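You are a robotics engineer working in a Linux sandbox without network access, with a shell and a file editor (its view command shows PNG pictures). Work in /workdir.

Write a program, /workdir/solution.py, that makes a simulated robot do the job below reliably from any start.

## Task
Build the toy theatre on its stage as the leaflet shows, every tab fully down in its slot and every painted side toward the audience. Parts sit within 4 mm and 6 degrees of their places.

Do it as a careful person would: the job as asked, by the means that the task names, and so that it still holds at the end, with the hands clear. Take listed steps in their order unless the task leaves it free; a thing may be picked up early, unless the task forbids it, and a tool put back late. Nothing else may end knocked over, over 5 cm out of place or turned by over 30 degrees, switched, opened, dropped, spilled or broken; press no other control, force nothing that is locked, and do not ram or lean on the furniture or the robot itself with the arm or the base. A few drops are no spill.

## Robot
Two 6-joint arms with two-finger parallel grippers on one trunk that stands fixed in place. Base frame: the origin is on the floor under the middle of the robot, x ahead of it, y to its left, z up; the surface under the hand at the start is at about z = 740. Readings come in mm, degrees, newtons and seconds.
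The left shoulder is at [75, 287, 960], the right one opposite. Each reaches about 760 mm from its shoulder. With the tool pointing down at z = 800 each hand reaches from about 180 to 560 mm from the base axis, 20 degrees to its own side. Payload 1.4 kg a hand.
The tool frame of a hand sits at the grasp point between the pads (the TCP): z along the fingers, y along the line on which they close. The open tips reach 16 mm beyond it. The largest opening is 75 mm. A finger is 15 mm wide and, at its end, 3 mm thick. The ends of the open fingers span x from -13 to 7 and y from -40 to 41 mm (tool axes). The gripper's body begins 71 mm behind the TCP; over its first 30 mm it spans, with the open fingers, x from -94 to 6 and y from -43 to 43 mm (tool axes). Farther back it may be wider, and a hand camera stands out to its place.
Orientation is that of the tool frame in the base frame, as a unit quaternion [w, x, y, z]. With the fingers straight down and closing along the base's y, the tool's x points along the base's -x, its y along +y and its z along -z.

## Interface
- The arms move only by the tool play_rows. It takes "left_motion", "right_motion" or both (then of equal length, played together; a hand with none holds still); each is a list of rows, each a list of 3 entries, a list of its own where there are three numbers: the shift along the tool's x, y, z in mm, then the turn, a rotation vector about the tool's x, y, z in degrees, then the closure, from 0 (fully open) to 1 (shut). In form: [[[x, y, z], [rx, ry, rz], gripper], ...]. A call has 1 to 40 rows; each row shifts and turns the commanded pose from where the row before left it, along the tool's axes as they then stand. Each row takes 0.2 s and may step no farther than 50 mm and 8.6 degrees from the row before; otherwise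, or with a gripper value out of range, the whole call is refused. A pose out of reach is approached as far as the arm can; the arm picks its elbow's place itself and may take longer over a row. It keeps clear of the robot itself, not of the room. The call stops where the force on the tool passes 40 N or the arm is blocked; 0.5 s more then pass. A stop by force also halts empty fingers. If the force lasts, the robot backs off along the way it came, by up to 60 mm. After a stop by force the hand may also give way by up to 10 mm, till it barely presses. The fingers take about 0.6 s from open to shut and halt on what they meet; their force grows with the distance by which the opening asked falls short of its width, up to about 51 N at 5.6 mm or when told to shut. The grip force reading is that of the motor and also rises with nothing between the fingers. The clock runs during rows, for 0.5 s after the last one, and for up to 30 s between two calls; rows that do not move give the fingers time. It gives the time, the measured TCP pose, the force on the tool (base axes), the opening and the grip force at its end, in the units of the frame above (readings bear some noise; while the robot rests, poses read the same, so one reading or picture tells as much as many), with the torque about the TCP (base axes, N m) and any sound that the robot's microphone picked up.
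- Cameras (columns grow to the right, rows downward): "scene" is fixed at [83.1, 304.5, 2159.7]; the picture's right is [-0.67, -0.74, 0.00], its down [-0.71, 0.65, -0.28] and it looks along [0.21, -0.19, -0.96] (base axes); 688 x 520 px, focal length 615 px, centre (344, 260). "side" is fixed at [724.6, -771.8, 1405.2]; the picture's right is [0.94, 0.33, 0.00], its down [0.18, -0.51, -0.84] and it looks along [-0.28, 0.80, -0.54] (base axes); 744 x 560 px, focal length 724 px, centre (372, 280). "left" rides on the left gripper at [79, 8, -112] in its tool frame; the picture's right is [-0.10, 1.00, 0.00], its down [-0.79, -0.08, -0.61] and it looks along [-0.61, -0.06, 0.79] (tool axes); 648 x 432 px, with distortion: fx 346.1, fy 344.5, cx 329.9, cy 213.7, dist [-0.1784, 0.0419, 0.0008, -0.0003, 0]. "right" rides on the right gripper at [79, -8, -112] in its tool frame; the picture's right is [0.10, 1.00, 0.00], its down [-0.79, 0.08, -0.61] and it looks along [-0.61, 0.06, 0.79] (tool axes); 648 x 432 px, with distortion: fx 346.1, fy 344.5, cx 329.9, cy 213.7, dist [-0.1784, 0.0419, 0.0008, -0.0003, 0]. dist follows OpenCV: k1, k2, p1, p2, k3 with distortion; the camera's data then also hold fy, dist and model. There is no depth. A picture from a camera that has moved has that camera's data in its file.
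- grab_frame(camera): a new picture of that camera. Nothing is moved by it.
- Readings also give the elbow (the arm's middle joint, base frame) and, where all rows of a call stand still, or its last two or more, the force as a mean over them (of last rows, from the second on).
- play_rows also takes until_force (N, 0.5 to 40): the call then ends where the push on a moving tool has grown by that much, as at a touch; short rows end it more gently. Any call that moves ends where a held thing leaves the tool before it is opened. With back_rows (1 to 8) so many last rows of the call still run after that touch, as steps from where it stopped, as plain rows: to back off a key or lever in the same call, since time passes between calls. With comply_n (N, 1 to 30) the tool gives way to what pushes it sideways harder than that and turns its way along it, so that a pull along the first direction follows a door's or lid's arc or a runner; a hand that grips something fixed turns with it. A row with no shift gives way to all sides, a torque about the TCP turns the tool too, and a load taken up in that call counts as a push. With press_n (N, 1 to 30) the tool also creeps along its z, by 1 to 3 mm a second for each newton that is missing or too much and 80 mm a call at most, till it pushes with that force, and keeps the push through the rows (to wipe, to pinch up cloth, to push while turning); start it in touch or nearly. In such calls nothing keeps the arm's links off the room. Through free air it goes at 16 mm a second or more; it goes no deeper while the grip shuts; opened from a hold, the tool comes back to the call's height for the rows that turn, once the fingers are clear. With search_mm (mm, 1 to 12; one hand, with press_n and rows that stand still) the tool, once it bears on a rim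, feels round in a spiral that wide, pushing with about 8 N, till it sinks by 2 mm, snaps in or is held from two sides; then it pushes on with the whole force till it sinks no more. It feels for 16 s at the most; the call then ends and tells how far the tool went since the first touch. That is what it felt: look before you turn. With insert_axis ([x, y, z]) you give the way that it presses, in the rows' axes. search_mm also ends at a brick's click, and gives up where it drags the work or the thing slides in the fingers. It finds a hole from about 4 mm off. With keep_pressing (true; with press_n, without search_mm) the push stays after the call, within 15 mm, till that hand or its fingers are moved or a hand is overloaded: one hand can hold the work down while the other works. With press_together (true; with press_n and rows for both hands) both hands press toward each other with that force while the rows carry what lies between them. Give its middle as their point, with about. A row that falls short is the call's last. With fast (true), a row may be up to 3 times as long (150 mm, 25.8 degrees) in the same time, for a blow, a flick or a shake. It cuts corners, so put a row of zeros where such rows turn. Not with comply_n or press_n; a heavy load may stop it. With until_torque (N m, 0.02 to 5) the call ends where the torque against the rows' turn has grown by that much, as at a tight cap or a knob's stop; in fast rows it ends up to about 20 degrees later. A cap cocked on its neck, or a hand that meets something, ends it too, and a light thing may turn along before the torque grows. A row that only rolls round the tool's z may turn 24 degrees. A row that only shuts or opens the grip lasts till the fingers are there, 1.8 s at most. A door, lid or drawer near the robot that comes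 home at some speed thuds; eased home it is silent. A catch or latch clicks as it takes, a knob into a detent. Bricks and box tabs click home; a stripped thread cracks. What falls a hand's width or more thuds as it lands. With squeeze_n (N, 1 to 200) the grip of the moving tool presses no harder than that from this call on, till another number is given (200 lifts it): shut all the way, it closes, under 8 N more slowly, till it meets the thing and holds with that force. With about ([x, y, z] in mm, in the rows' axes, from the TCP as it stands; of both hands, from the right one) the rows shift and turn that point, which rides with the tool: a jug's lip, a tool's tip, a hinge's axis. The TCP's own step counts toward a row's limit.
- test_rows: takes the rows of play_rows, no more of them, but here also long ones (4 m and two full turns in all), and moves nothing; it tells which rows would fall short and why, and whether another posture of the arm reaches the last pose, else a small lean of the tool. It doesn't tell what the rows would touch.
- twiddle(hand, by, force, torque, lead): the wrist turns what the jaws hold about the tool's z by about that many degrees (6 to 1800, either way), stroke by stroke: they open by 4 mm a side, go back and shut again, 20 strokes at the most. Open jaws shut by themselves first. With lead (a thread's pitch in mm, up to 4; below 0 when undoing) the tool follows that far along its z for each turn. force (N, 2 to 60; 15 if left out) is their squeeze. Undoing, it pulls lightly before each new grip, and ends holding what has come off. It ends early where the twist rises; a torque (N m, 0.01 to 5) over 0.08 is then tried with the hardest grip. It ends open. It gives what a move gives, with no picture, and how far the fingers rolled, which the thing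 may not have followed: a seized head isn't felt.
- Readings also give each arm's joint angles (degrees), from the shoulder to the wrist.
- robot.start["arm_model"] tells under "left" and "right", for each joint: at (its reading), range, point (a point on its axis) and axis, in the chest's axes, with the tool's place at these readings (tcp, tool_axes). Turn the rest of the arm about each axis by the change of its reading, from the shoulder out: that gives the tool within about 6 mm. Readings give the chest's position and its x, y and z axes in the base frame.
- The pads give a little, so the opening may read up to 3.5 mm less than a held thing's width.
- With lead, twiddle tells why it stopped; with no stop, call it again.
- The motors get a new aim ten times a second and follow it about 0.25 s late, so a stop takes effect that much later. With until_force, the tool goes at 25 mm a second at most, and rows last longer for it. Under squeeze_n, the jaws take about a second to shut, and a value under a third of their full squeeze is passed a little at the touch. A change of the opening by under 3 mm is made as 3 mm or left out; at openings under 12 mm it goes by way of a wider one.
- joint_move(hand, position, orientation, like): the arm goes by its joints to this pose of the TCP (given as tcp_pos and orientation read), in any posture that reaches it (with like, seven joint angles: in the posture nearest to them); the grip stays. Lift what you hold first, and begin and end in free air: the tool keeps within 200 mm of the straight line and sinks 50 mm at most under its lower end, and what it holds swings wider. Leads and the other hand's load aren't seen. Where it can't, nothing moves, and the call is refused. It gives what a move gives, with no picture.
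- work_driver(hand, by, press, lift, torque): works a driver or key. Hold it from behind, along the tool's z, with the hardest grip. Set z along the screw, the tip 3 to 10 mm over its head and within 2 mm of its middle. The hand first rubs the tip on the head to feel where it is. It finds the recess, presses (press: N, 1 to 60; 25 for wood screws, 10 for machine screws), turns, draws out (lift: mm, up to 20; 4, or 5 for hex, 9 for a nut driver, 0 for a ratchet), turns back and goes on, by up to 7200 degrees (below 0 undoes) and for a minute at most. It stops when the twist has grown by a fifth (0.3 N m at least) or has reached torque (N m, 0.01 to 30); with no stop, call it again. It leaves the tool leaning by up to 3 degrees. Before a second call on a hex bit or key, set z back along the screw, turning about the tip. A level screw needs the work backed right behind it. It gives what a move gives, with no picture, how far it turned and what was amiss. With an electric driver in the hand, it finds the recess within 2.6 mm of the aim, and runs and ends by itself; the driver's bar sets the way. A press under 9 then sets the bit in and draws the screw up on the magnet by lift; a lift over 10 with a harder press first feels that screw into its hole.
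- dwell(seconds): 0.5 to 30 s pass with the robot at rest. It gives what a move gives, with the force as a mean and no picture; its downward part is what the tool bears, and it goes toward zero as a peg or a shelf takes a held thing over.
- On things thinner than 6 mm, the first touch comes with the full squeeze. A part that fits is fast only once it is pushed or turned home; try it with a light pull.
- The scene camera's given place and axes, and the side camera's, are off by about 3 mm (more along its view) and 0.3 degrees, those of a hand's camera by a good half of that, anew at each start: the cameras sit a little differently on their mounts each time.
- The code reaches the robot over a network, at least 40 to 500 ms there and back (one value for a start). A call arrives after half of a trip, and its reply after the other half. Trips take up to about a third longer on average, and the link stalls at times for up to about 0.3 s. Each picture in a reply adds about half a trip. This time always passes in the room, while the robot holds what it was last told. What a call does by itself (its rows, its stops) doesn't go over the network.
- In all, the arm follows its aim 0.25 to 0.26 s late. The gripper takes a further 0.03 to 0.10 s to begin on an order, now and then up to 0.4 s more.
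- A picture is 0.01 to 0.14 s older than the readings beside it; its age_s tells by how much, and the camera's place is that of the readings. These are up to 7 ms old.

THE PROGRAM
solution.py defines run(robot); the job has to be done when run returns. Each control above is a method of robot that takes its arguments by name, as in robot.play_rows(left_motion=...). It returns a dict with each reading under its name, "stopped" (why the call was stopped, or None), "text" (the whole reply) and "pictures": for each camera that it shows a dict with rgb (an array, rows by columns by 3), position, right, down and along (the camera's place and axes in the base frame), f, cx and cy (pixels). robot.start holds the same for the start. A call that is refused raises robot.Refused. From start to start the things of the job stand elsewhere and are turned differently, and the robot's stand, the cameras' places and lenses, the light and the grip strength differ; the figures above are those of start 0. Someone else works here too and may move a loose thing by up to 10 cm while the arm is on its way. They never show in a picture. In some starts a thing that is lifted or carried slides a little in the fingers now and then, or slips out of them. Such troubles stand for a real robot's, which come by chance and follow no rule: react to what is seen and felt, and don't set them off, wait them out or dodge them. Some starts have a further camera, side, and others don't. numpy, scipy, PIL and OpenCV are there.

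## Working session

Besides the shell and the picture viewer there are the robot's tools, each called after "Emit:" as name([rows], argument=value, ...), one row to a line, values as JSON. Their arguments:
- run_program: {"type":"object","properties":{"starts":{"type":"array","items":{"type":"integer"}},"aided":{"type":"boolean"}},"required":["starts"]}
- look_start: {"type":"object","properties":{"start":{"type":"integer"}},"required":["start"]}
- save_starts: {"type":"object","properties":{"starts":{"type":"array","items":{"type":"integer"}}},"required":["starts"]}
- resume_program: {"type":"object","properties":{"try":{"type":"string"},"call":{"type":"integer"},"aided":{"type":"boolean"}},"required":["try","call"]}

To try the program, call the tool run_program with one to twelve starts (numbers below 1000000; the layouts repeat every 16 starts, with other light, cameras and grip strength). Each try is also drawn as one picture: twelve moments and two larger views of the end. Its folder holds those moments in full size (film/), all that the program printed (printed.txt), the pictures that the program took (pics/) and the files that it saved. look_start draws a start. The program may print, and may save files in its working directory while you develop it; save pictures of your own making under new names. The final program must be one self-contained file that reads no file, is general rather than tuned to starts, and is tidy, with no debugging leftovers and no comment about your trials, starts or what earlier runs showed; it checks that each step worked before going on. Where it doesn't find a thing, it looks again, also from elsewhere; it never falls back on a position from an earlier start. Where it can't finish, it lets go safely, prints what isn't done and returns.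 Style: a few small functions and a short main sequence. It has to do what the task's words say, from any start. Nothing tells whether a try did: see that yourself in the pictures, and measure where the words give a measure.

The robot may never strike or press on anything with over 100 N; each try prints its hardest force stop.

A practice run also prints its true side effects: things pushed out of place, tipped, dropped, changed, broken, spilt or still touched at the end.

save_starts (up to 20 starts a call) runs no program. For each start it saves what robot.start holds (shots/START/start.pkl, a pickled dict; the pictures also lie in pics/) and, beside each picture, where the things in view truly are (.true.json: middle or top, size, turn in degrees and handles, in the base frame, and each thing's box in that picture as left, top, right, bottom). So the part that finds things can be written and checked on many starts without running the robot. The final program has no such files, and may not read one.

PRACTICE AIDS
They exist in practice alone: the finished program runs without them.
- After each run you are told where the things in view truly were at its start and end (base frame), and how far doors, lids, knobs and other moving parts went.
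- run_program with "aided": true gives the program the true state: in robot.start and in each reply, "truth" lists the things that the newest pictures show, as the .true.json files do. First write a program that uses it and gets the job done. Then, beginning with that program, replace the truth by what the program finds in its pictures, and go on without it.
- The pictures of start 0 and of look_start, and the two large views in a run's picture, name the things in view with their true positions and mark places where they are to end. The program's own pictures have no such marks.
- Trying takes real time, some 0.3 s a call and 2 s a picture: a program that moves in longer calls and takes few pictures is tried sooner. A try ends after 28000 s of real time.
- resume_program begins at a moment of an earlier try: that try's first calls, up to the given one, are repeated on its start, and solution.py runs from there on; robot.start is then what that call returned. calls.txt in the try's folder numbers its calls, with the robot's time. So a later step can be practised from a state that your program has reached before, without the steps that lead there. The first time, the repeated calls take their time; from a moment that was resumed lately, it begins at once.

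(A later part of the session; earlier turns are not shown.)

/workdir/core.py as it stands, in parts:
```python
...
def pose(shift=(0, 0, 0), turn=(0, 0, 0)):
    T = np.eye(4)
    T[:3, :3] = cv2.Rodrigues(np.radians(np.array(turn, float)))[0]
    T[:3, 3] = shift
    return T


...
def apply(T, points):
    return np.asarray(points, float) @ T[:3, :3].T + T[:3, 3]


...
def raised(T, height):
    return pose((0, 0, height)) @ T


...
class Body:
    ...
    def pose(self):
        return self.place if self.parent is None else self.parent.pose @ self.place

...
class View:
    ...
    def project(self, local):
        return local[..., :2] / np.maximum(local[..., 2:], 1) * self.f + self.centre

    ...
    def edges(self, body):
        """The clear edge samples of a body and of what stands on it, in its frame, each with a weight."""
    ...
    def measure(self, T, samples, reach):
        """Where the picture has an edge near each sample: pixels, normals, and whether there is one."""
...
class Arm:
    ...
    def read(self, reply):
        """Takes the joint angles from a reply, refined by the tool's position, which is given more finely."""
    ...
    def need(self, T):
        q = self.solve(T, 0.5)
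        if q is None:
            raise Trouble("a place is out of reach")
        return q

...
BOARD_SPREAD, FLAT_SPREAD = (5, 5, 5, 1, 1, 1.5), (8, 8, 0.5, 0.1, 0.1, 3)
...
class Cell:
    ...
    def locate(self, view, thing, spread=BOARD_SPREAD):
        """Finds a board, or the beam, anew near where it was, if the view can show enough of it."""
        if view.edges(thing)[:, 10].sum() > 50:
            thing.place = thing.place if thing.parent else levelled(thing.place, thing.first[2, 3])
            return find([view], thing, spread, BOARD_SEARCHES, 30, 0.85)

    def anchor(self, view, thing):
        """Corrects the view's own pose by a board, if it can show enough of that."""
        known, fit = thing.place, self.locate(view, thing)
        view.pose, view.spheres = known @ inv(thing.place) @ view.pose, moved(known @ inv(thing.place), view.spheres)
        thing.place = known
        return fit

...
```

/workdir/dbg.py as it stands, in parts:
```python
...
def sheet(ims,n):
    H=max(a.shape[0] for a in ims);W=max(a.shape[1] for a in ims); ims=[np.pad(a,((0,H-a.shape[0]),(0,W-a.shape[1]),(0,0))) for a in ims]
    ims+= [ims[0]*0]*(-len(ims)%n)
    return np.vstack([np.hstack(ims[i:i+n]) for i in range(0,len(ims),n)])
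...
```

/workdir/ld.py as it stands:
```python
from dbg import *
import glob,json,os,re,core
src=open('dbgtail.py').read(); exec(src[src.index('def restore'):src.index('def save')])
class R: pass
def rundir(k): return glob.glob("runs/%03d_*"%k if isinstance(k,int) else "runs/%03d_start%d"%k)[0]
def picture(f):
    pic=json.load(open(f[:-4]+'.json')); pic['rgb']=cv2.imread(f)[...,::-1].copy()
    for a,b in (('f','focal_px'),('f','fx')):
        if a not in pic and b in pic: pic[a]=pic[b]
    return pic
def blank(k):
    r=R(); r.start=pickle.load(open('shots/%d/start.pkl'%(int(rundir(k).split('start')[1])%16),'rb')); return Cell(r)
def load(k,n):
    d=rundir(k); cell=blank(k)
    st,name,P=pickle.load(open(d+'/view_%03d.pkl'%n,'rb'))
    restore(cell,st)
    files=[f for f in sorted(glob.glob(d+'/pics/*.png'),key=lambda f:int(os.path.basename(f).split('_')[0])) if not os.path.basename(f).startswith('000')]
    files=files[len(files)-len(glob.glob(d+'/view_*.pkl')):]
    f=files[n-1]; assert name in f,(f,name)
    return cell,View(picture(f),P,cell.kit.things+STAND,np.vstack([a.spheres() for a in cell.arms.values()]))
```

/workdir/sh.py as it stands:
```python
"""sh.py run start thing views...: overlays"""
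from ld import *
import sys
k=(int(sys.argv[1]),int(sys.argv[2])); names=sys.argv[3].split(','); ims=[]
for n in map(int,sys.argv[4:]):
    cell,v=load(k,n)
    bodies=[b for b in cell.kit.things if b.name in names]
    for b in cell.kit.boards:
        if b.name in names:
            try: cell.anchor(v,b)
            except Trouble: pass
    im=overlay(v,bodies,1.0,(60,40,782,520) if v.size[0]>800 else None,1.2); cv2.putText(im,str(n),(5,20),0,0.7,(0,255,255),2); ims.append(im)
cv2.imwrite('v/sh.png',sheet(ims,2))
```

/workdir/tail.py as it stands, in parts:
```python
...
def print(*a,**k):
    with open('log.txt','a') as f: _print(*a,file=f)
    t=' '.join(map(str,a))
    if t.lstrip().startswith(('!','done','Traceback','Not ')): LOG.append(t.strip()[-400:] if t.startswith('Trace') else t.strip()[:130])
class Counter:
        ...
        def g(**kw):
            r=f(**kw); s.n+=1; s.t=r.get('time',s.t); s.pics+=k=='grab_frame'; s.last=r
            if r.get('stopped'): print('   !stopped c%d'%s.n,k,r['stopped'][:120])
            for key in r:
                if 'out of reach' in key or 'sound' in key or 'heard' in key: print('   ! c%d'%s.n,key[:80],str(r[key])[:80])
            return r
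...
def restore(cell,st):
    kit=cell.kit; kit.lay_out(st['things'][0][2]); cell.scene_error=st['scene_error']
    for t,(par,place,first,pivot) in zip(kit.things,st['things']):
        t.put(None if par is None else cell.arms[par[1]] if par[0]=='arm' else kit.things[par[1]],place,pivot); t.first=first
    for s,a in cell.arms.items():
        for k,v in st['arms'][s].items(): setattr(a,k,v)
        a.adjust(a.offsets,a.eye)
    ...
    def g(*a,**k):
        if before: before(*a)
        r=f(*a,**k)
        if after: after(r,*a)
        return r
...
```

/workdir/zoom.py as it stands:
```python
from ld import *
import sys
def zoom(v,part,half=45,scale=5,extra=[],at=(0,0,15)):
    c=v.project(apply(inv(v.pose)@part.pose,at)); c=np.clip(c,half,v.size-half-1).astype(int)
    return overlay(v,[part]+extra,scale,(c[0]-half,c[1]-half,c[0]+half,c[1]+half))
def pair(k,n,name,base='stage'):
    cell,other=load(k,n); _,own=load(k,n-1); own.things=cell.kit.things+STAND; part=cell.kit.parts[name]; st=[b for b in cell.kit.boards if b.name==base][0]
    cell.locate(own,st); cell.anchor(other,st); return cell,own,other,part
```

View /workdir/v/sh.png

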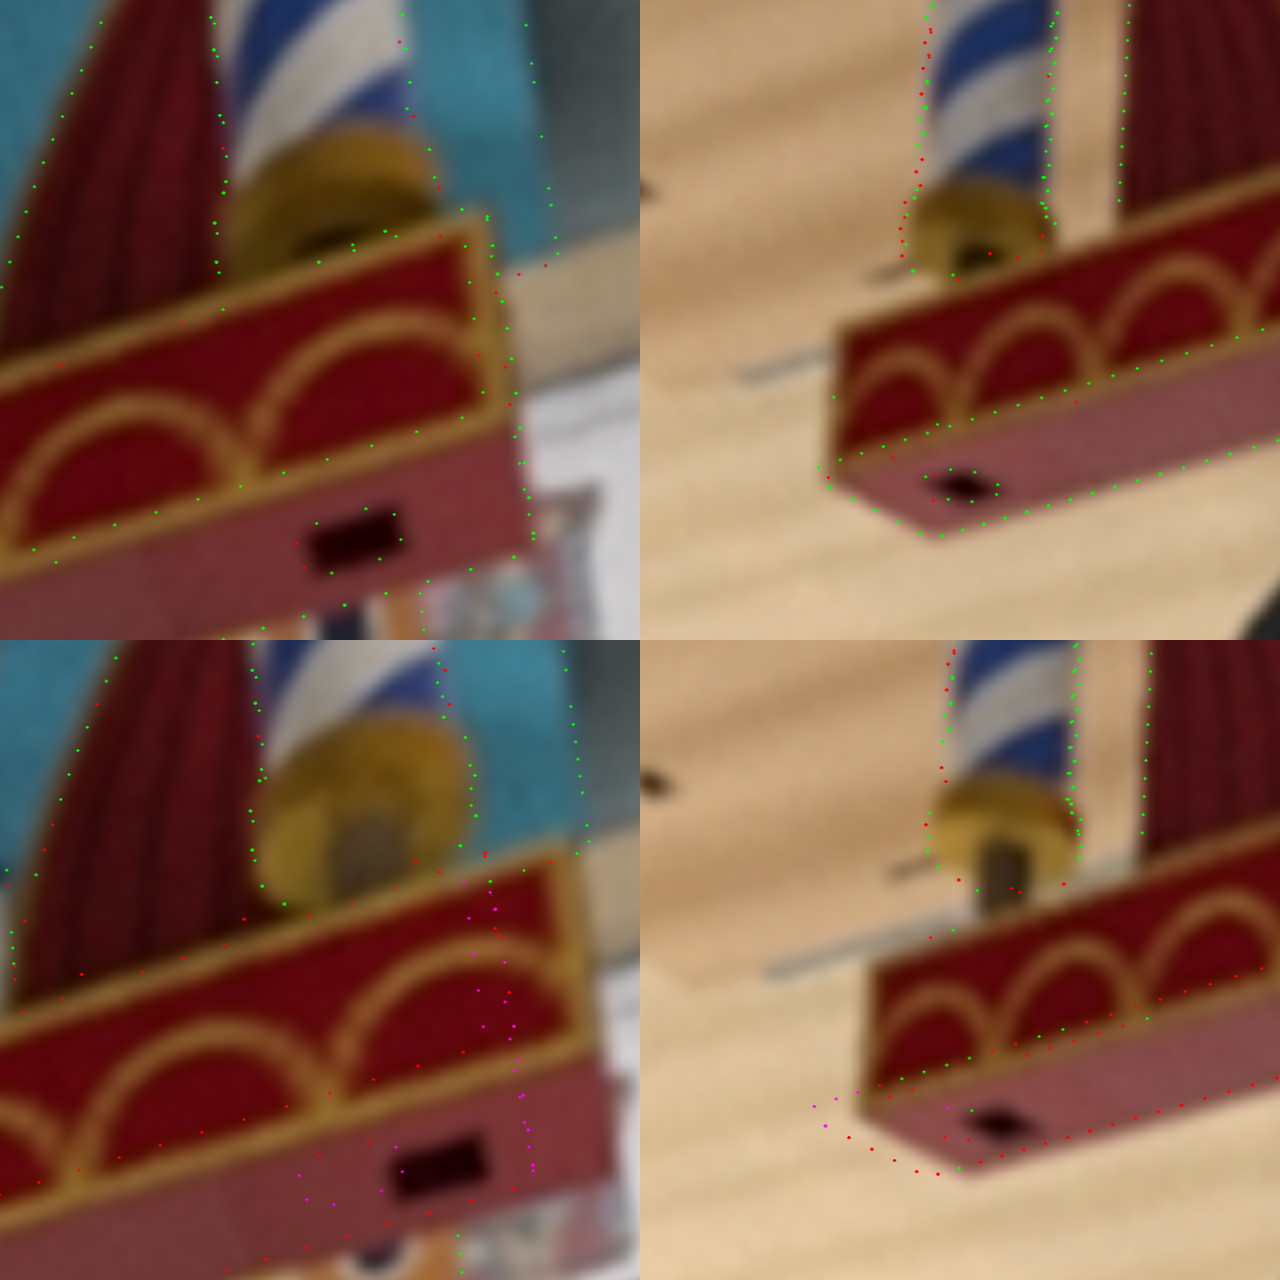

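```bash
cd /workdir; cat > stats.py <<'E'
import sys,glob,re,numpy as np
for d in sorted(glob.glob('runs/%s_*'%sys.argv[1])):
    print(d); cur=None; rows=[]
    L=open(d+'/log.txt').read().split('\n'); out=[]; first=False
    for l in L:
        if l.startswith('== '): cur=l[3:].split(' t')[0]
        if l.startswith('   insert'): out.append([cur,0,0,0,[]]); first=True
        if not out: continue
        if l.startswith('   released'): out[-1][4].append('R' if 'True' in l else 'R!'); out.append(['',0,0,0,[]])
        if l.strip().startswith('rub'): out[-1][2]+=1
        m=re.match(r'\s+fit v(\d+) (.*?) n(\d+) ([\d.]+) .* mv\[(.*)\]',l)
        if m and out[-1][0] and m[2][:4]==cur[:4]:
            v=np.array(m[5].split(),float); out[-1][1]+=1
            if np.abs(v[:3]).max()>(5.5 if first else 3) or np.abs(v[3:]).max()>3: out[-1][4].append('v%s:%s(%.0f,%.0f,%.0f°)%s'%(m[1],'f' if first else '',v[1],v[2],v[3],m[4]))
            first=False
    print('  ',' | '.join('%s w%d r%d %s'%(o[0][:4] if ' ' not in o[0] else o[0][0]+o[0].split()[1][:3],o[1]-1,o[2],' '.join(x for x in o[4] if x!='R')) for o in out if o[0]))
E
python3 stats.py 022
```

```text
runs/022_start32
   brid w2 r1  | gond w2 r0  | wave w2 r0  | harl w3 r1  | lady w2 r1 v61:f(2,-0,4°)0.75 | clow w2 r1  | doct w5 r1  | phou w2 r0  | ohou w3 r0  | back w2 r0 v108:(-0,0,-0°)0.89 | lcur w2 r1  | rcur w2 r0  | lcol w2 r1  | rcol w3 r0  | beam w2 r0  | cres w24 r2 v176:(5,-5,0°)0.79 v178:(-5,5,1°)0.83 | cres w2 r0 
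runs/022_start33
   brid w2 r0  | gond w3 r0  | wave w2 r0  | harl w2 r0  | lady w4 r0  | clow w2 r1  | doct w2 r0 v70:(-1,-0,6°)0.68 | phou w2 r0  | ohou w2 r0  | back w3 r1  | lcur w2 r0  | rcur w2 r0  | lcol w2 r0  | rcol w2 r0  | beam w2 r0  | cres w2 r0 
runs/022_start35
   brid w3 r0  | gond w3 r0  | wave w2 r1  | harl w2 r1  | lady w2 r1  | clow w10 r16  | clow w3 r0  | doct w3 r1  | phou w3 r0  | ohou w2 r0  | back w2 r0 v121:(-1,0,0°)0.70 | lcur w2 r1  | rcur w2 r1  | lcol w2 r0 v138:f(-2,9,-1°)0.71 | rcol w2 r0  | beam w3 r0 v154:f(-14,-2,-0°)0.77 v160:(0,-0,0°)0.89 R! | beam w2 r0  | cres w2 r0 
runs/022_start36
   brid w2 r1  | gond w2 r1  | wave w2 r0  | harl w2 r0  | lady w2 r0  | clow w4 r1  | doct w2 r0  | phou w2 r1  | ohou w2 r0  | back w2 r2  | lcur w2 r1  | rcur w2 r1  | lcol w3 r1  | rcol w2 r0  | beam w1 r0 v125:f(8,2,0°)0.88 | cres w-1 r0  | cres w-1 r0  | cres w-1 r0 
runs/022_start37
   brid w3 r0  | gond w2 r0  | wave w2 r0  | harl w2 r1  | lady w2 r2  | clow w3 r0  | doct w2 r0  | phou w2 r1  | ohou w2 r1  | back w4 r1  | lcur w2 r0  | rcur w2 r0  | lcol w2 r0  | rcol w2 r0  | beam w2 r0  | cres w3 r0 
runs/022_start39
   brid w2 r1  | gond w3 r0 v34:f(-1,-10,2°)0.76 | wave w2 r0  | harl w2 r0  | lady w3 r2  | clow w2 r0  | doct w2 r0  | phou w2 r2  | ohou w2 r0  | back w2 r2  | lcur w5 r1 R! | lcur w2 r0  | rcur w2 r1  | lcol w13 r6 v132:f(-0,10,-0°)0.69 v142:(5,1,2°)0.69 v150:(5,0,2°)0.77 v158:(5,1,2°)0.69 | lcol w-1 r0  | lcol w-1 r0 
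runs/022_start42
   brid w2 r1  | gond w2 r0  | wave w2 r0 v45:(0,-2,0°)0.79 | harl w2 r2  | lady w2 r0  | clow w2 r1  | doct w2 r0  | phou w2 r0  | ohou w2 r0  | back w2 r0 v95:f(-1,-10,1°)0.91 | lcur w2 r0  | rcur w3 r0  | lcol w4 r2  | rcol w3 r0  | beam w4 r0 v141:f(10,-2,0°)0.76 v143:(8,0,0°)0.87 | cres w2 r0 
runs/022_start44
   brid w2 r1  | gond w2 r0  | wave w2 r1  | harl w2 r0  | lady w4 r0  | clow w2 r1  | doct w2 r0  | phou w2 r1  | ohou w2 r0  | back w3 r1  | lcur w2 r2  | rcur w2 r1  | lcol w2 r0 v121:f(-1,7,-0°)0.78 | rcol w2 r0  | beam w3 r0  | cres w2 r0 
```

```bash
cd /workdir; sed -n '/== beam/,/== crest/p' runs/022_start35/log.txt | cut -c1-130 | grep -v "^       loc" | head -48; echo; sed -n '/== crest/,$p' runs/022_start32/log.txt | cut -c1-130 | head -40
```

```text
== beam t1805 c535 p151 r1990
   pick beam t1805 c535 p151 r1990 left cost 5.3 pinch(0,17) z=(-0.00,-0.34,-0.94) open 50
     fit v152 beam n209 0.89 d[0.18, 1.69, 0.32] mv[-1.4  4.4  1.5 -0.4  0.1  0.2]
       grip 0 21.5
   insert t1835 c542 p152 r2005 stage [-82.5  -0.1 126. ]
     fit v154 beam n270 0.77 d[0.18, 0.04, 0.11] mv[ -0.  -14.1  -2.   -0.1   0.1   0. ]
       tab 2.42 h 11.5 [-0.5  2.4 -1.9  0.7  0.3  0.3]
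       tab 1.08 h 13.8 [-0.2  1.1  1.2  0.3  0.2  0.2]
       tab 0.69 h 13.5 [-0.6  0.7  1.3 -0.1  0.   0.1]
     fit v156 beam n282 0.84 d[0.18, 0.04, 0.11] mv[0.1 0.3 0.5 0.  0.2 0. ]
       tab 1.07 h 14.5 [-1.   0.9  2.4 -0.1  0.1  0.1]
       tab 1.19 h 12.3 [-0.1  1.2  0.   0.1  0.1  0. ]
       tab 0.79 h 14.1 [ 0.7  0.5  2.1  0.   0.1 -0. ]
     fit v158 beam n319 0.86 d[0.16, 0.04, 0.1] mv[ 0.1  0.  -0.2 -0.2  0.1  0.1]
       tab 0.79 h 13.2 [ 0.6  0.8  1.1 -0.   0.1  0.1]
       tab 1.26 h 0.4 [ -1.1   1.  -11.7   0.    0.1   0.1]
       tab 1.26 h 0.4 [ -1.1   1.  -11.7   0.    0.1   0.1]
       tab 1.26 h 0.4 [ -1.1   1.  -11.7   0.    0.1   0.1]
       tab 0.63 h -1.4 [ -0.3   0.2 -13.6   0.1   0.    0.2]
       grip 50.0 50.5
     fit v160 beam n451 0.89 d[0.05, 0.17, 0.1] mv[ 1.9  0.  -0.5  0.  -4.7  0. ]
   released beam False [ 1.9  0.  -0.5  0.  -4.7  0. ]
   pick beam t1894 c563 p160 r2082 left cost 4.5 pinch(0,17) z=(-0.00,-0.00,-1.00) open 50
       grip 0 21.5
   insert t1928 c571 p161 r2101 stage [-82.5  -0.1 126. ]
     fit v163 beam n197 0.90 d[0.13, 0.06, 0.15] mv[ 0.3 -0.   4.9  2.4 -0.  -0.2]
       tab 0.51 h 14.1 [ 0.4  0.3  1.5 -0.3  0.  -0.1]
     fit v165 beam n218 0.89 d[0.14, 0.05, 0.1] mv[ 0.4  0.2  0.4 -0.2 -0.1 -0.2]
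       tab 0.40 h 14.2 [ 0.4  0.3  1.3 -0.4 -0.1  0. ]
       tab 1.06 h 1.1 [  0.3   1.1 -11.4  -0.3  -0.2   0.1]
       tab 1.06 h 1.1 [  0.3   1.1 -11.4  -0.3  -0.2   0.1]
       tab 1.06 h 1.1 [  0.3   1.1 -11.4  -0.3  -0.2   0.1]
       tab 1.12 h -0.3 [  0.8   1.1 -12.3  -0.   -0.5   0. ]
       grip 50.0 50.5
     fit v167 beam n527 0.91 d[0.06, 0.12, 0.08] mv[ 0.7 -0.6 -0.4  0.3 -1.4  0.2]
   released beam True [ 0.7 -0.6 -0.4  0.3 -1.4  0.2]
== crest t1963 c586 p167 r2142

== crest t1852 c569 p147 r1930
   pick crest t1852 c569 p147 r1930 right cost 4.9 pinch(0,27) z=(-0.00,0.34,-0.94) open 29
       loc v148 right rack n142 0.89 at[-30.   -2.9  -1.9  -0.3   0.3   0.7]
       grip 0 2.2
   insert t1878 c576 p148 r1943 beam [ 0.  0. 24.]
       loc v149 stage n88 0.88 at[-45.2  -0.5   1.7   0.6   0.1   0.4]
       loc v150 stage n118 0.89 at[-42.6  -3.8  -0.8  -0.3  -0.1   0.5]
     fit v150 beam n341 0.77 d[0.06, 0.16, 0.11] mv[ 0.5 -0.8  0.3  0.1 -1.6 -0. ]
     fit v150 crest n97 0.83 d[0.17, 0.14, 0.22] mv[-0.3  1.2  0.7  0.   0.  -0.1]
       tab 1.13 h 14.7 [ 0.  -1.1  2.5 -0.4 -0.1 -0.3]
       tab 0.37 h 16.3 [-0.3  0.2  4.3  0.2 -0.   0.2]
       loc v151 stage n74 0.88 at[-44.9  -0.8   2.    0.6   0.1   0.3]
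       loc v152 stage n116 0.88 at[-42.   -3.9  -0.5  -0.3  -0.2   0.6]
     fit v152 beam n357 0.80 d[0.06, 0.16, 0.12] mv[ 0.7 -0.1  0.2  0.1 -2.3  0. ]
     fit v152 crest n104 0.79 d[0.18, 0.14, 0.22] mv[-0.2  0.4 -0.3  0.4 -0.1 -0.2]
       tab 0.90 h 15.7 [-0.1  0.9  3.6  0.5  2.1  0.1]
       tab 1.67 h 16.4 [ 1.6 -0.6  4.4  0.   0.1 -0.2]
       tab 2.20 h 19.4 [ 2.2  1.   7.4  0.1 -0.2 -0. ]
       tab 1.12 h 16.0 [ 1.1 -0.   3.9 -0.1  0.1  0.1]
       tab 2.24 h 15.7 [ 2.2  0.6  3.7  0.1 -0.2  0.1]
       tab 2.04 h 17.1 [ 2.   0.4  5.1 -0.  -0.1  0.1]
       loc v153 stage n71 0.88 at[-44.6  -0.3   3.7   0.6   0.1   0.6]
       loc v154 stage n118 0.88 at[-41.7  -3.9  -0.1  -0.3  -0.1   0.6]
     fit v154 beam n348 0.81 d[0.09, 0.18, 0.13] mv[ 0.4  0.3 -0.7 -0.1 -0.3  0. ]
     fit v154 crest n105 0.81 d[0.21, 0.13, 0.24] mv[-0.2 -0.2  0.3 -0.3 -0.  -0.2]
       tab 1.47 h 16.6 [ 1.4 -0.3  4.5 -0.3  0.3 -0.1]
       tab 1.87 h 14.5 [ 1.8  0.3  2.5 -0.1 -0.   0.1]
       tab 2.11 h 14.7 [ 2.1 -0.2  2.6 -0.1  0.  -0. ]
       tab 0.78 h 15.5 [ 0.7 -0.5  3.5 -0.1  0.2  0.2]
       loc v155 stage n72 0.88 at[-44.9  -0.8   1.6   0.5   0.1   0.5]
       loc v156 stage n126 0.89 at[-41.6  -3.8   0.1  -0.4  -0.1   0.6]
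     fit v156 beam n330 0.73 d[0.06, 0.19, 0.12] mv[ 0.2 -0.2 -0.  -0.  -1.4 -0.1]
     fit v156 crest n95 0.76 d[0.16, 0.14, 0.25] mv[-0.3 -0.  -0.8 -0.  -0.  -0.1]
       tab 1.78 h 16.7 [ 1.6 -0.2  4.7 -0.   1.6  0.4]
       tab 1.23 h 15.9 [ 1.2  0.3  3.9 -0.1  0.1 -0. ]
       tab 1.39 h 15.8 [ 1.4 -0.2  3.8 -0.  -0.   0. ]
       tab 1.87 h 16.2 [ 1.8 -0.2  4.2 -0.1 -0.   0.1]
       tab 2.55 h 15.4 [ 2.5  0.5  3.4 -0.   0.   0.2]
       tab 2.21 h 15.1 [2.1 0.5 3.  0.2 0.  0.2]
       loc v157 stage n67 0.86 at[-44.5  -1.    2.    0.6   0.    0.4]
```

```bash
cd /workdir; cat > t65.py <<'E'
from ld import *
import sys
k=(int(sys.argv[1]),int(sys.argv[2])); side=int(sys.argv[3]); cell=blank(k)
for n in range(int(sys.argv[4]),int(sys.argv[5]),2):
    st,name,P=pickle.load(open(rundir(k)+'/view_%03d.pkl'%n,'rb')); restore(cell,st); a=cell.arms[side]
    T,way,lead=a.aim; q=a.need(T); print(n,'err',a.q-q,'trim',a.trim,'way',way,'dq',q-a.need(raised(T,10)),(a.pose-T)[:3,3])
print(q,a.limits.T,a.offsets)
E
python3 t65.py 22 32 -1 149 175;python3 t65.py 22 39 1 131 141
```

```text
149 err [ 0.06 -0.11  0.5  -0.3   0.22  0.11] trim [-0.05 -0.04 -0.86 -0.68 -0.16 -0.22] way [ 1. -1.  1. -1.  1.  1.] dq [ 0.   -0.39  2.89 -2.5   0.    0.  ] [-0.37 -0.56 -1.5 ]
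151 err [ 0.06 -0.34  0.47 -0.23 -0.12 -0.08] trim [-0.14 -0.18 -1.19 -0.81 -0.33 -0.35] way [ 1. -1.  1. -1.  1.  1.] dq [ 0.   -0.21  2.6  -2.38  0.    0.  ] [-1.2  -0.12  0.23]
153 err [ 0.04  0.06 -0.36  0.28  0.1  -0.13] trim [-0.14 -0.16 -0.84 -0.53 -0.37 -0.3 ] way [ 1. -1.  1. -1.  1.  1.] dq [ 0.   -0.17  2.53 -2.36  0.    0.  ] [0.28 0.2  1.25]
155 err [-0.04 -0.    0.08  0.16 -0.16 -0.14] trim [-0.11 -0.09 -0.93 -0.58 -0.34 -0.21] way [ 1. -1.  1. -1.  1.  1.] dq [ 0.   -0.17  2.52 -2.35  0.    0.  ] [-0.68 -0.6  -0.51]
157 err [-0.09 -0.03  0.24 -0.28 -0.25 -0.29] trim [-0.12 -0.05 -0.93 -0.54 -0.28 -0.08] way [ 1. -1.  1. -1.  1.  1.] dq [ 0.   -0.12  2.44 -2.33  0.    0.  ] [ 0.29  0.18 -0.83]
159 err [ 0.04 -0.03  0.09 -0.04  0.02  0.06] trim [-0.21 -0.21 -1.22 -0.8  -0.5  -0.32] way [ 1. -1.  1. -1.  1.  1.] dq [ 0.   -0.08  2.38 -2.31  0.    0.  ] [-0.37  0.04 -0.23]
161 err [ 0.05 -0.14  0.15 -0.11  0.04  0.25] trim [-0.17 -0.17 -1.12 -0.67 -0.45 -0.3 ] way [ 1. -1.  1. -1.  1.  1.] dq [ 0.   -0.14  2.49 -2.34  0.    0.  ] [-0.48  0.03  0.31]
163 err [ 0.08  0.06 -0.16  0.03  0.04  0.07] trim [-0.26 -0.14 -1.02 -0.71 -0.47 -0.41] way [ 1. -1.  1. -1.  1.  1.] dq [ 0.   -0.13  2.46 -2.33  0.    0.  ] [-0.09  0.72  0.35]
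165 err [ 0.16 -0.24  0.4  -0.21  0.26  0.1 ] trim [-0.3  -0.29 -1.29 -0.87 -0.54 -0.38] way [ 1. -1.  1. -1.  1.  1.] dq [ 0.   -0.15  2.5  -2.35  0.    0.  ] [-0.9  -0.31 -0.19]
167 err [ 0.01  0.26 -0.32  0.24 -0.21 -0.08] trim [-0.41 -0.16 -1.15 -0.8  -0.55 -0.41] way [ 1. -1.  1. -1.  1.  1.] dq [ 0.   -0.14  2.48 -2.34  0.    0.  ] [-0.24  0.66 -0.41]
169 err [ 0.15 -0.06  0.51 -0.39  0.1   0.15] trim [-0.43 -0.16 -1.47 -1.05 -0.57 -0.5 ] way [ 1. -1.  1. -1.  1.  1.] dq [ 0.   -0.14  2.48 -2.34  0.    0.  ] [-1.    0.25 -1.87]
171 err [ 0.07 -0.27  0.1  -0.09  0.06  0.17] trim [-0.59 -0.46 -1.62 -1.09 -0.71 -0.63] way [ 1. -1.  1. -1.  1.  1.] dq [ 0.   -0.12  2.46 -2.33  0.    0.  ] [-0.43  0.23  1.51]
173 err [ 0.03 -0.09  0.5  -0.42  0.07  0.21] trim [-0.5  -0.37 -1.46 -0.92 -0.54 -0.5 ] way [ 1. -1.  1. -1.  1.  1.] dq [ 0.   -0.11  2.43 -2.32  0.    0.  ] [-0.38 -0.18 -1.62]
[ 48.66  24.72  77.69  57.08  82.18 -40.44] [[-148.  -88.    2.  -88.    2. -118.]
 [ 173.  118.  175.   88.  178.  118.]] [-1.36 -0.07  0.56  1.94  0.57 -3.14]
131 err [-0.94  0.05 -1.97  3.84 -0.44 -1.45] trim [0.71 0.62 0.96 2.5  0.47 1.18] way [ 1.  1.  1. -1.  1.  1.] dq [ 0.    1.17  1.82 -2.99  0.    0.  ] [-2.23  4.01  3.93]
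133 err [-0.09  0.12 -0.19  1.11  0.06  0.05] trim [0.66 0.69 1.1  2.5  0.44 1.07] way [ 1.  1.  1. -1.  1.  1.] dq [ 0.    1.52  1.7  -3.21  0.    0.  ] [-2.83  0.31 -1.84]
135 err [ 0.06  0.22 -0.12  0.52 -0.03  0.17] trim [0.57 0.59 1.14 2.5  0.46 0.94] way [ 1.  1.  1. -1.  1.  1.] dq [ 0.    1.51  1.7  -3.21  0.    0.  ] [-1.48 -0.61 -1.36]
137 err [-0.2  -0.13  0.02  1.07 -0.05 -0.29] trim [0.79 0.56 1.28 2.5  0.59 1.18] way [ 1.  1.  1. -1.  1.  1.] dq [ 0.    1.52  1.7  -3.22  0.    0.  ] [-3.4   0.68 -1.88]
139 err [-0.25 -0.12  0.14  0.84 -0.39 -0.21] trim [0.77 0.54 1.24 2.5  0.65 1.15] way [ 1.  1.  1. -1.  1.  1.] dq [ 0.    1.53  1.7  -3.23  0.    0.  ] [-3.44 -0.11 -1.92]
[ -5.44 -21.26 153.96   3.93  63.62 -25.  ] [[-148.  -88.    2.  -88.    2. -118.]
 [ 173.  118.  175.   88.  178.  118.]] [ 1.32 -0.49  0.42 -0.55  2.15  2.48]
```

```bash
cd /workdir; sed -n '/== gondola/,/== harlequin/p' runs/022_start44/log.txt | cut -c1-130 | grep -v "^       tab"; sed -n '/== push stage/,$p' runs/022_start44/log.txt | cut -c1-130 | head -40
```

```text
== gondola t437 c167 p31 r474
   pick gondola t437 c167 p31 r474 left cost 4.8 pinch(2,28) z=(-0.00,-0.50,-0.87) open 29
       loc v32 left rack n98 0.90 at[-99.2   3.1  -0.9   0.1   0.7  -0.4]
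       grip 0 2.2
   insert t467 c174 p32 r494 stage [30.  0.  0.]
       loc v33 stage n290 0.98 at[-1.  -2.2  0.9  0.1 -0.1 -0.1]
       loc v34 stage n252 0.90 at[-1.6  1.5  1.7  0.4  0.  -0.4]
     fit v34 gondola n148 0.90 d[0.11, 0.12, 0.07] mv[ 0.  -1.7  0.   0.1 -0.   0.1]
       loc v35 stage n290 0.97 at[-1.1 -2.1  0.6  0.1 -0.  -0.1]
       loc v36 stage n260 0.92 at[-1.8  0.7  1.4  0.3  0.1 -0.5]
     fit v36 gondola n148 0.92 d[0.11, 0.12, 0.07] mv[-0.   0.  -0.  -0.   0.1  0.1]
       grip 15.0 15.2
       loc v37 stage n264 0.98 at[-0.8 -1.9  1.8  0.  -0.2 -0.2]
       loc v38 stage n235 0.93 at[-2.  -0.   1.2  0.3  0.2 -0.5]
     fit v38 gondola n177 0.81 d[0.13, 0.12, 0.09] mv[-0.2  0.  -0.2  0.3  0.2  0. ]
   released gondola True [-0.2  0.  -0.2  0.3  0.2  0. ]
== wave t541 c195 p38 r592
   pick wave t541 c195 p38 r594 left cost 5.2 pinch(8,16) z=(-0.00,0.00,-1.00) open 29
       loc v39 left rack n65 0.55 at[-98.5   2.5  -1.6   0.5   0.4  -0.6]
       grip 0 2.2
   insert t576 c203 p39 r617 stage [2. 0. 0.]
       loc v40 stage n223 0.97 at[-0.8 -2.1  1.4  0.  -0.1 -0.2]
       loc v41 stage n321 0.93 at[-0.3  1.9  0.8  0.4  0.1 -0.4]
     fit v41 wave n155 0.79 d[0.13, 0.11, 0.09] mv[ 0.1 -0.4 -0.1  0.5 -0.2 -0.1]
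       loc v42 stage n219 0.94 at[-0.9 -1.9  0.8  0.  -0.1 -0.2]
       loc v43 stage n309 0.91 at[ 0.1  2.1  1.5  0.4  0.  -0.4]
     fit v43 wave n129 0.74 d[0.12, 0.12, 0.1] mv[ 0.1  0.1  0.  -0.1 -0.1 -0. ]
       rub 1.5
       grip 29.0 29.2
       loc v44 stage n202 0.94 at[-1.3 -1.7  1.8  0.  -0.1 -0.2]
       loc v45 stage n297 0.94 at[ 0.7  2.6  2.8  0.5 -0.  -0.4]
     fit v45 wave n109 0.77 d[0.12, 0.12, 0.19] mv[ 0.3 -0.3 -1.   1.2 -0.1  0. ]
   released wave True [ 0.3 -0.3 -1.   1.2 -0.1  0. ]
== pull stage t654 c223 p45 r721
       spot [-112.  -296.    -1.2    0.    -0.  -180. ]
       loc v46 stage n367 0.99 at[-0.1  0.  -0.3  0.   0.1  0. ]
       loc v46 left rack n111 0.98 at[-95.9   2.4  -0.   -0.    0.   -0.4]
       loc v46 right rack n261 0.82 at[-92.8   4.3   3.8   0.    0.    0.2]
       loc v47 stage n210 0.95 at[-1.  -1.9  0.5  0.  -0.1 -0.2]
       shove -106 t745 c264 p47 r785 [-101.3    2.5   -3.2]
       grip 21.0 21.2
       spot [-112.  -296.    -1.2    0.    -0.  -180. ]
       loc v48 stage n428 0.99 at[-90.5   1.6  -0.4   0.    0.    1.4]
       loc v48 left rack n108 0.96 at[-95.9   2.4  -0.   -0.    0.   -0.4]
       loc v48 right rack n266 0.82 at[-92.8   4.3   3.8   0.    0.    0.2]
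== harlequin t762 c269 p48 r798
== push stage t1980 c642 p151 r2062
       loc v152 stage n95 0.78 at[-91.3   1.3   0.6  -0.3   0.1   1.5]
       shove 59 t2031 c666 p152 r2117 [52.4 -0.1 -1.7]
       loc v153 stage n96 0.78 at[-36.7  -3.9   1.5  -0.2   0.    1.6]
       loc v154 stage n85 0.74 at[-35.6  -1.6   0.7  -0.2   0.1   1.9]
       shove 46 t2061 c687 p154 r2161 [32.9  1.  -5.7]
       loc v155 stage n97 0.76 at[-2.1 -4.5  1.9 -0.2  0.   1.6]
== push left rack t2063 c689 p155 r2165
       loc v156 left rack n209 0.68 at[-99.7   2.9  -1.5   0.6   0.5  -0.1]
       shove 59 t2109 c713 p156 r2205 [47.1 -1.9 -3.4]
       loc v157 left rack n214 0.67 at[-51.6   3.6  -1.3   0.6   0.4   0.2]
       loc v158 left rack n210 0.68 at[-51.5   1.6  -1.7   0.5   0.5   0. ]
       shove 59 t2139 c737 p158 r2232 [47.3 -3.8 -2.2]
       loc v159 left rack n187 0.58 at[-4.3  4.2 -0.7  0.5  0.3  0.5]
== push right rack t2141 c739 p159 r2235
       loc v160 right rack n196 0.84 at[-101.5    2.3   -0.8   -0.1    0.2    0.6]
       shove 59 t2181 c762 p160 r2263 [53.8  1.2 -1.8]
       loc v161 right rack n204 0.91 at[-54.1   2.   -0.5  -0.1   0.2   0.9]
       loc v162 right rack n188 0.86 at[-53.7   0.8  -0.9  -0.1   0.2   0.7]
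       shove 59 t2207 c786 p162 r2289 [55.8  1.6 -1. ]
       loc v163 right rack n172 0.83 at[-5.8  3.8 -0.6 -0.1  0.1  1.1]
       loc v164 stage n126 0.78 at[-0.4 -2.6 -0.2  0.   0.   1.8]
       loc v164 left rack n296 1.00 at[-1.8  3.2 -0.3 -0.   0.   0.3]
       loc v164 right rack n285 0.84 at[-3.3  3.5 -3.9 -0.  -0.   1. ]
done t2233 c792 p164 r2307
```

```bash
cd /workdir; python3 sh.py 22 44 stage 45 47 50 51
```

```text
(no output)
```

View /workdir/v/sh.png

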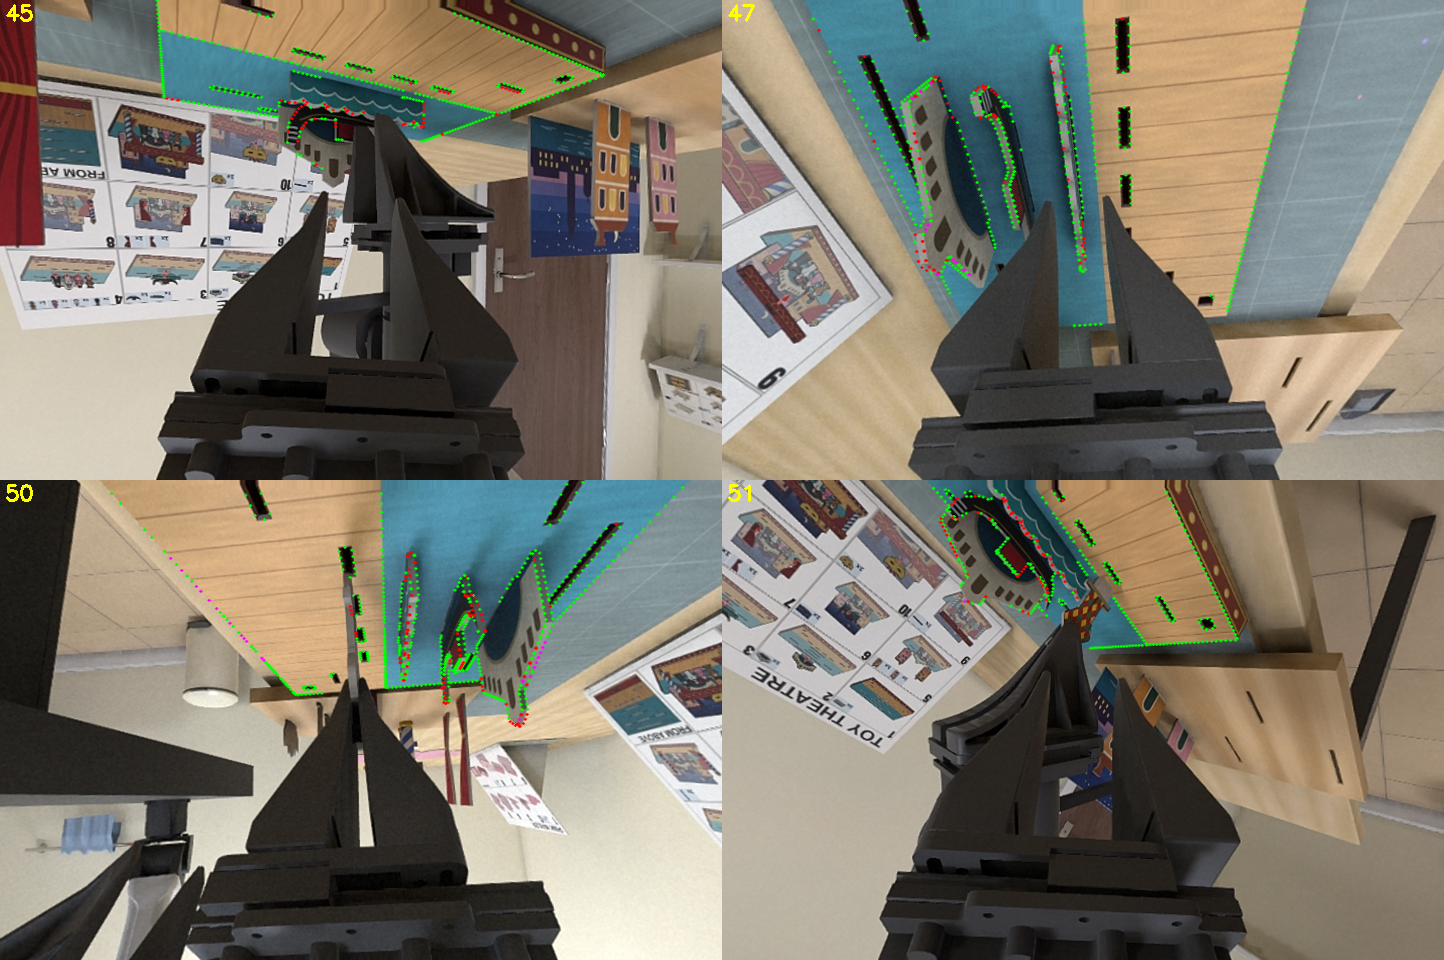

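```bash
cd /workdir; cat > t66.py <<'E'
from zoom import *
ims=[]
for n in (46,48):
    cell,v=load((22,44),n); cell.locate(v,cell.kit.stage,FLAT_SPREAD); ims.append(zoom(v,cell.kit.parts['gondola'],40,8))
cell,v=load((22,44),47); cell.anchor(v,cell.kit.stage); ims.append(zoom(v,cell.kit.parts['gondola'],106,3,[cell.kit.parts['wave']]))
cell,v=load((22,44),50); cell.anchor(v,cell.kit.stage); ims.append(zoom(v,cell.kit.parts['gondola'],106,3))
cv2.imwrite('v/sh.png',sheet(ims,2))
cell,v=load((22,44),47); a=cell.arms[1]; print([(x.name,x.pose[:3,3],x.pose[:3,2],x.q) for x in cell.arms.values()], cell.kit.parts['wave'].pose[:3,3])
E
python3 t66.py; sed -n '228,268p' runs/022_start44/calls.txt | tr '\n' ';'
```

```text
[('left', array([526.29, 111.36, 829.4 ]), array([-0.  ,  0.02, -1.  ]), array([ 17.67,  56.26,  55.71,  68.54,  91.13, 109.31])), ('right', array([ 269.79, -401.15, 1019.41]), array([ 0.18, -0.  , -0.98]), array([-24.24,  -7.62, 101.75,  76.58,  86.03, -23.68]))] [530.85 115.05 769.45]
228 689.4 s grab_frame;229 701.6 s play_rows;230 709.0 s play_rows;231 709.2 s grab_frame;232 711.2 s play_rows;233 713.4 s play_rows;234 714.4 s play_rows;235 715.4 s play_rows;236 716.5 s play_rows;237 717.5 s play_rows;238 718.5 s play_rows;239 719.5 s play_rows;240 720.7 s play_rows;241 721.7 s play_rows;242 722.7 s play_rows;243 723.7 s play_rows;244 724.8 s play_rows;245 725.8 s play_rows;246 726.8 s play_rows;247 727.9 s play_rows;248 728.9 s play_rows;249 729.9 s play_rows;250 730.9 s play_rows;251 731.9 s play_rows;252 732.9 s play_rows;253 733.9 s play_rows;254 734.9 s play_rows;255 735.9 s play_rows;256 736.9 s play_rows;257 737.9 s play_rows;258 738.9 s play_rows;259 739.9 s play_rows;260 740.9 s play_rows;261 741.9 s play_rows;262 742.9 s play_rows;263 743.9 s play_rows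;264 745.1 s play_rows;265 746.5 s play_rows;266 748.8 s play_rows;267 757.9 s play_rows;268 761.8 s play_rows;
```

View /workdir/v/sh.png

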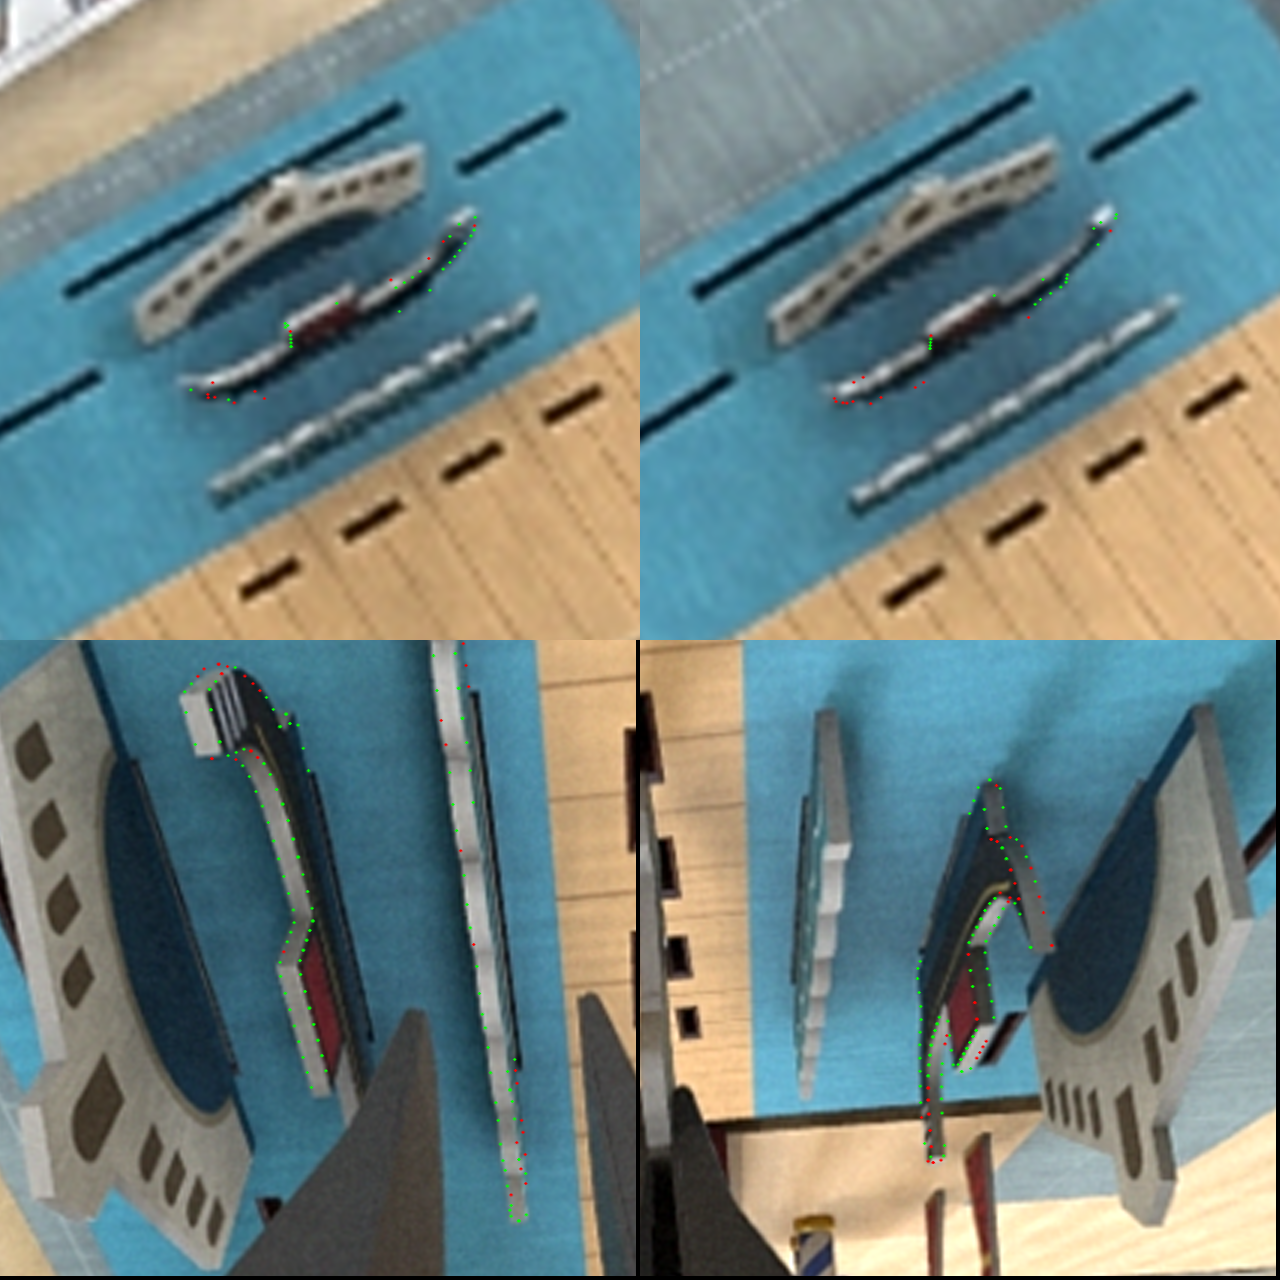

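```bash
cd /workdir; cat > t67.py <<'E'
from zoom import *
ims=[]
for n in range(52,156,1):
    cell,v=load((22,44),n); g=cell.kit.parts['gondola']
    if len(v.edges(g))<60 or v.size[0]<800: continue
    try: cell.anchor(v,cell.kit.stage)
    except Trouble: continue
    s=v.edges(g); T=inv(v.pose)@g.pose; m,nn,ok=v.measure(T,s,2); e=np.abs(((v.project(apply(T,s[:,:3]))-m)*nn).sum(1))
    print(n,len(s),'%.2f'%np.mean(ok&(e<0.8)),end=' | ')
E
python3 t67.py; grep "^== \|v[0-9]* .*released" runs/022_start44/log.txt | tr '\n' ';'
```

```text
52 151 0.77 | 53 90 0.68 | 54 158 0.79 | 55 76 0.71 | 58 148 0.56 | 60 157 0.53 | 62 146 0.62 | 64 151 0.58 | 66 83 0.58 | 69 133 0.64 | 71 117 0.61 | 73 93 0.80 | 75 65 0.86 | 76 152 0.88 | 78 144 0.78 | 80 158 0.78 | 94 126 0.14 | 97 104 0.14 | 98 106 0.17 | 99 108 0.15 | 100 121 0.24 | 101 106 0.09 | 102 122 0.14 | 104 129 0.19 | 105 83 0.14 | 113 149 0.09 | 115 149 0.08 | 117 155 0.06 | 120 65 0.08 | 122 63 0.25 | 126 131 0.23 | 137 83 0.08 | 139 75 0.08 | 141 79 0.06 | 152 101 0.21 | 153 91 0.23 | 154 100 0.16 | 155 95 0.12 | == pull right rack t157 c43 p17 r141;== pull left rack t234 c85 p20 r226;== bridge t349 c140 p24 r360;== gondola t437 c167 p31 r474;== wave t541 c195 p38 r592;== pull stage t654 c223 p45 r721;== harlequin t762 c269 p48 r798;== lady t846 c294 p55 r889;== clown t956 c331 p67 r1002;== doctor t1061 c360 p74 r1122;== pink house t1149 c386 p81 r1222;== orange house t1255 c415 p88 r1340;== backdrop t1318 c437 p95 r1415;== left curtain t1385 c462 p104 r1503;== right curtain t1484 c490 p111 r1616;== left column t1549 c514 p118 r1690;== right column t1660 c544 p125 r1775;== beam t1813 c588 p135 r1894;== crest t1879 c614 p144 r1964;== push stage t1980 c642 p151 r2062;== push left rack t2063 c689 p155 r2165;== push right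 rack t2141 c739 p159 r2235;
```

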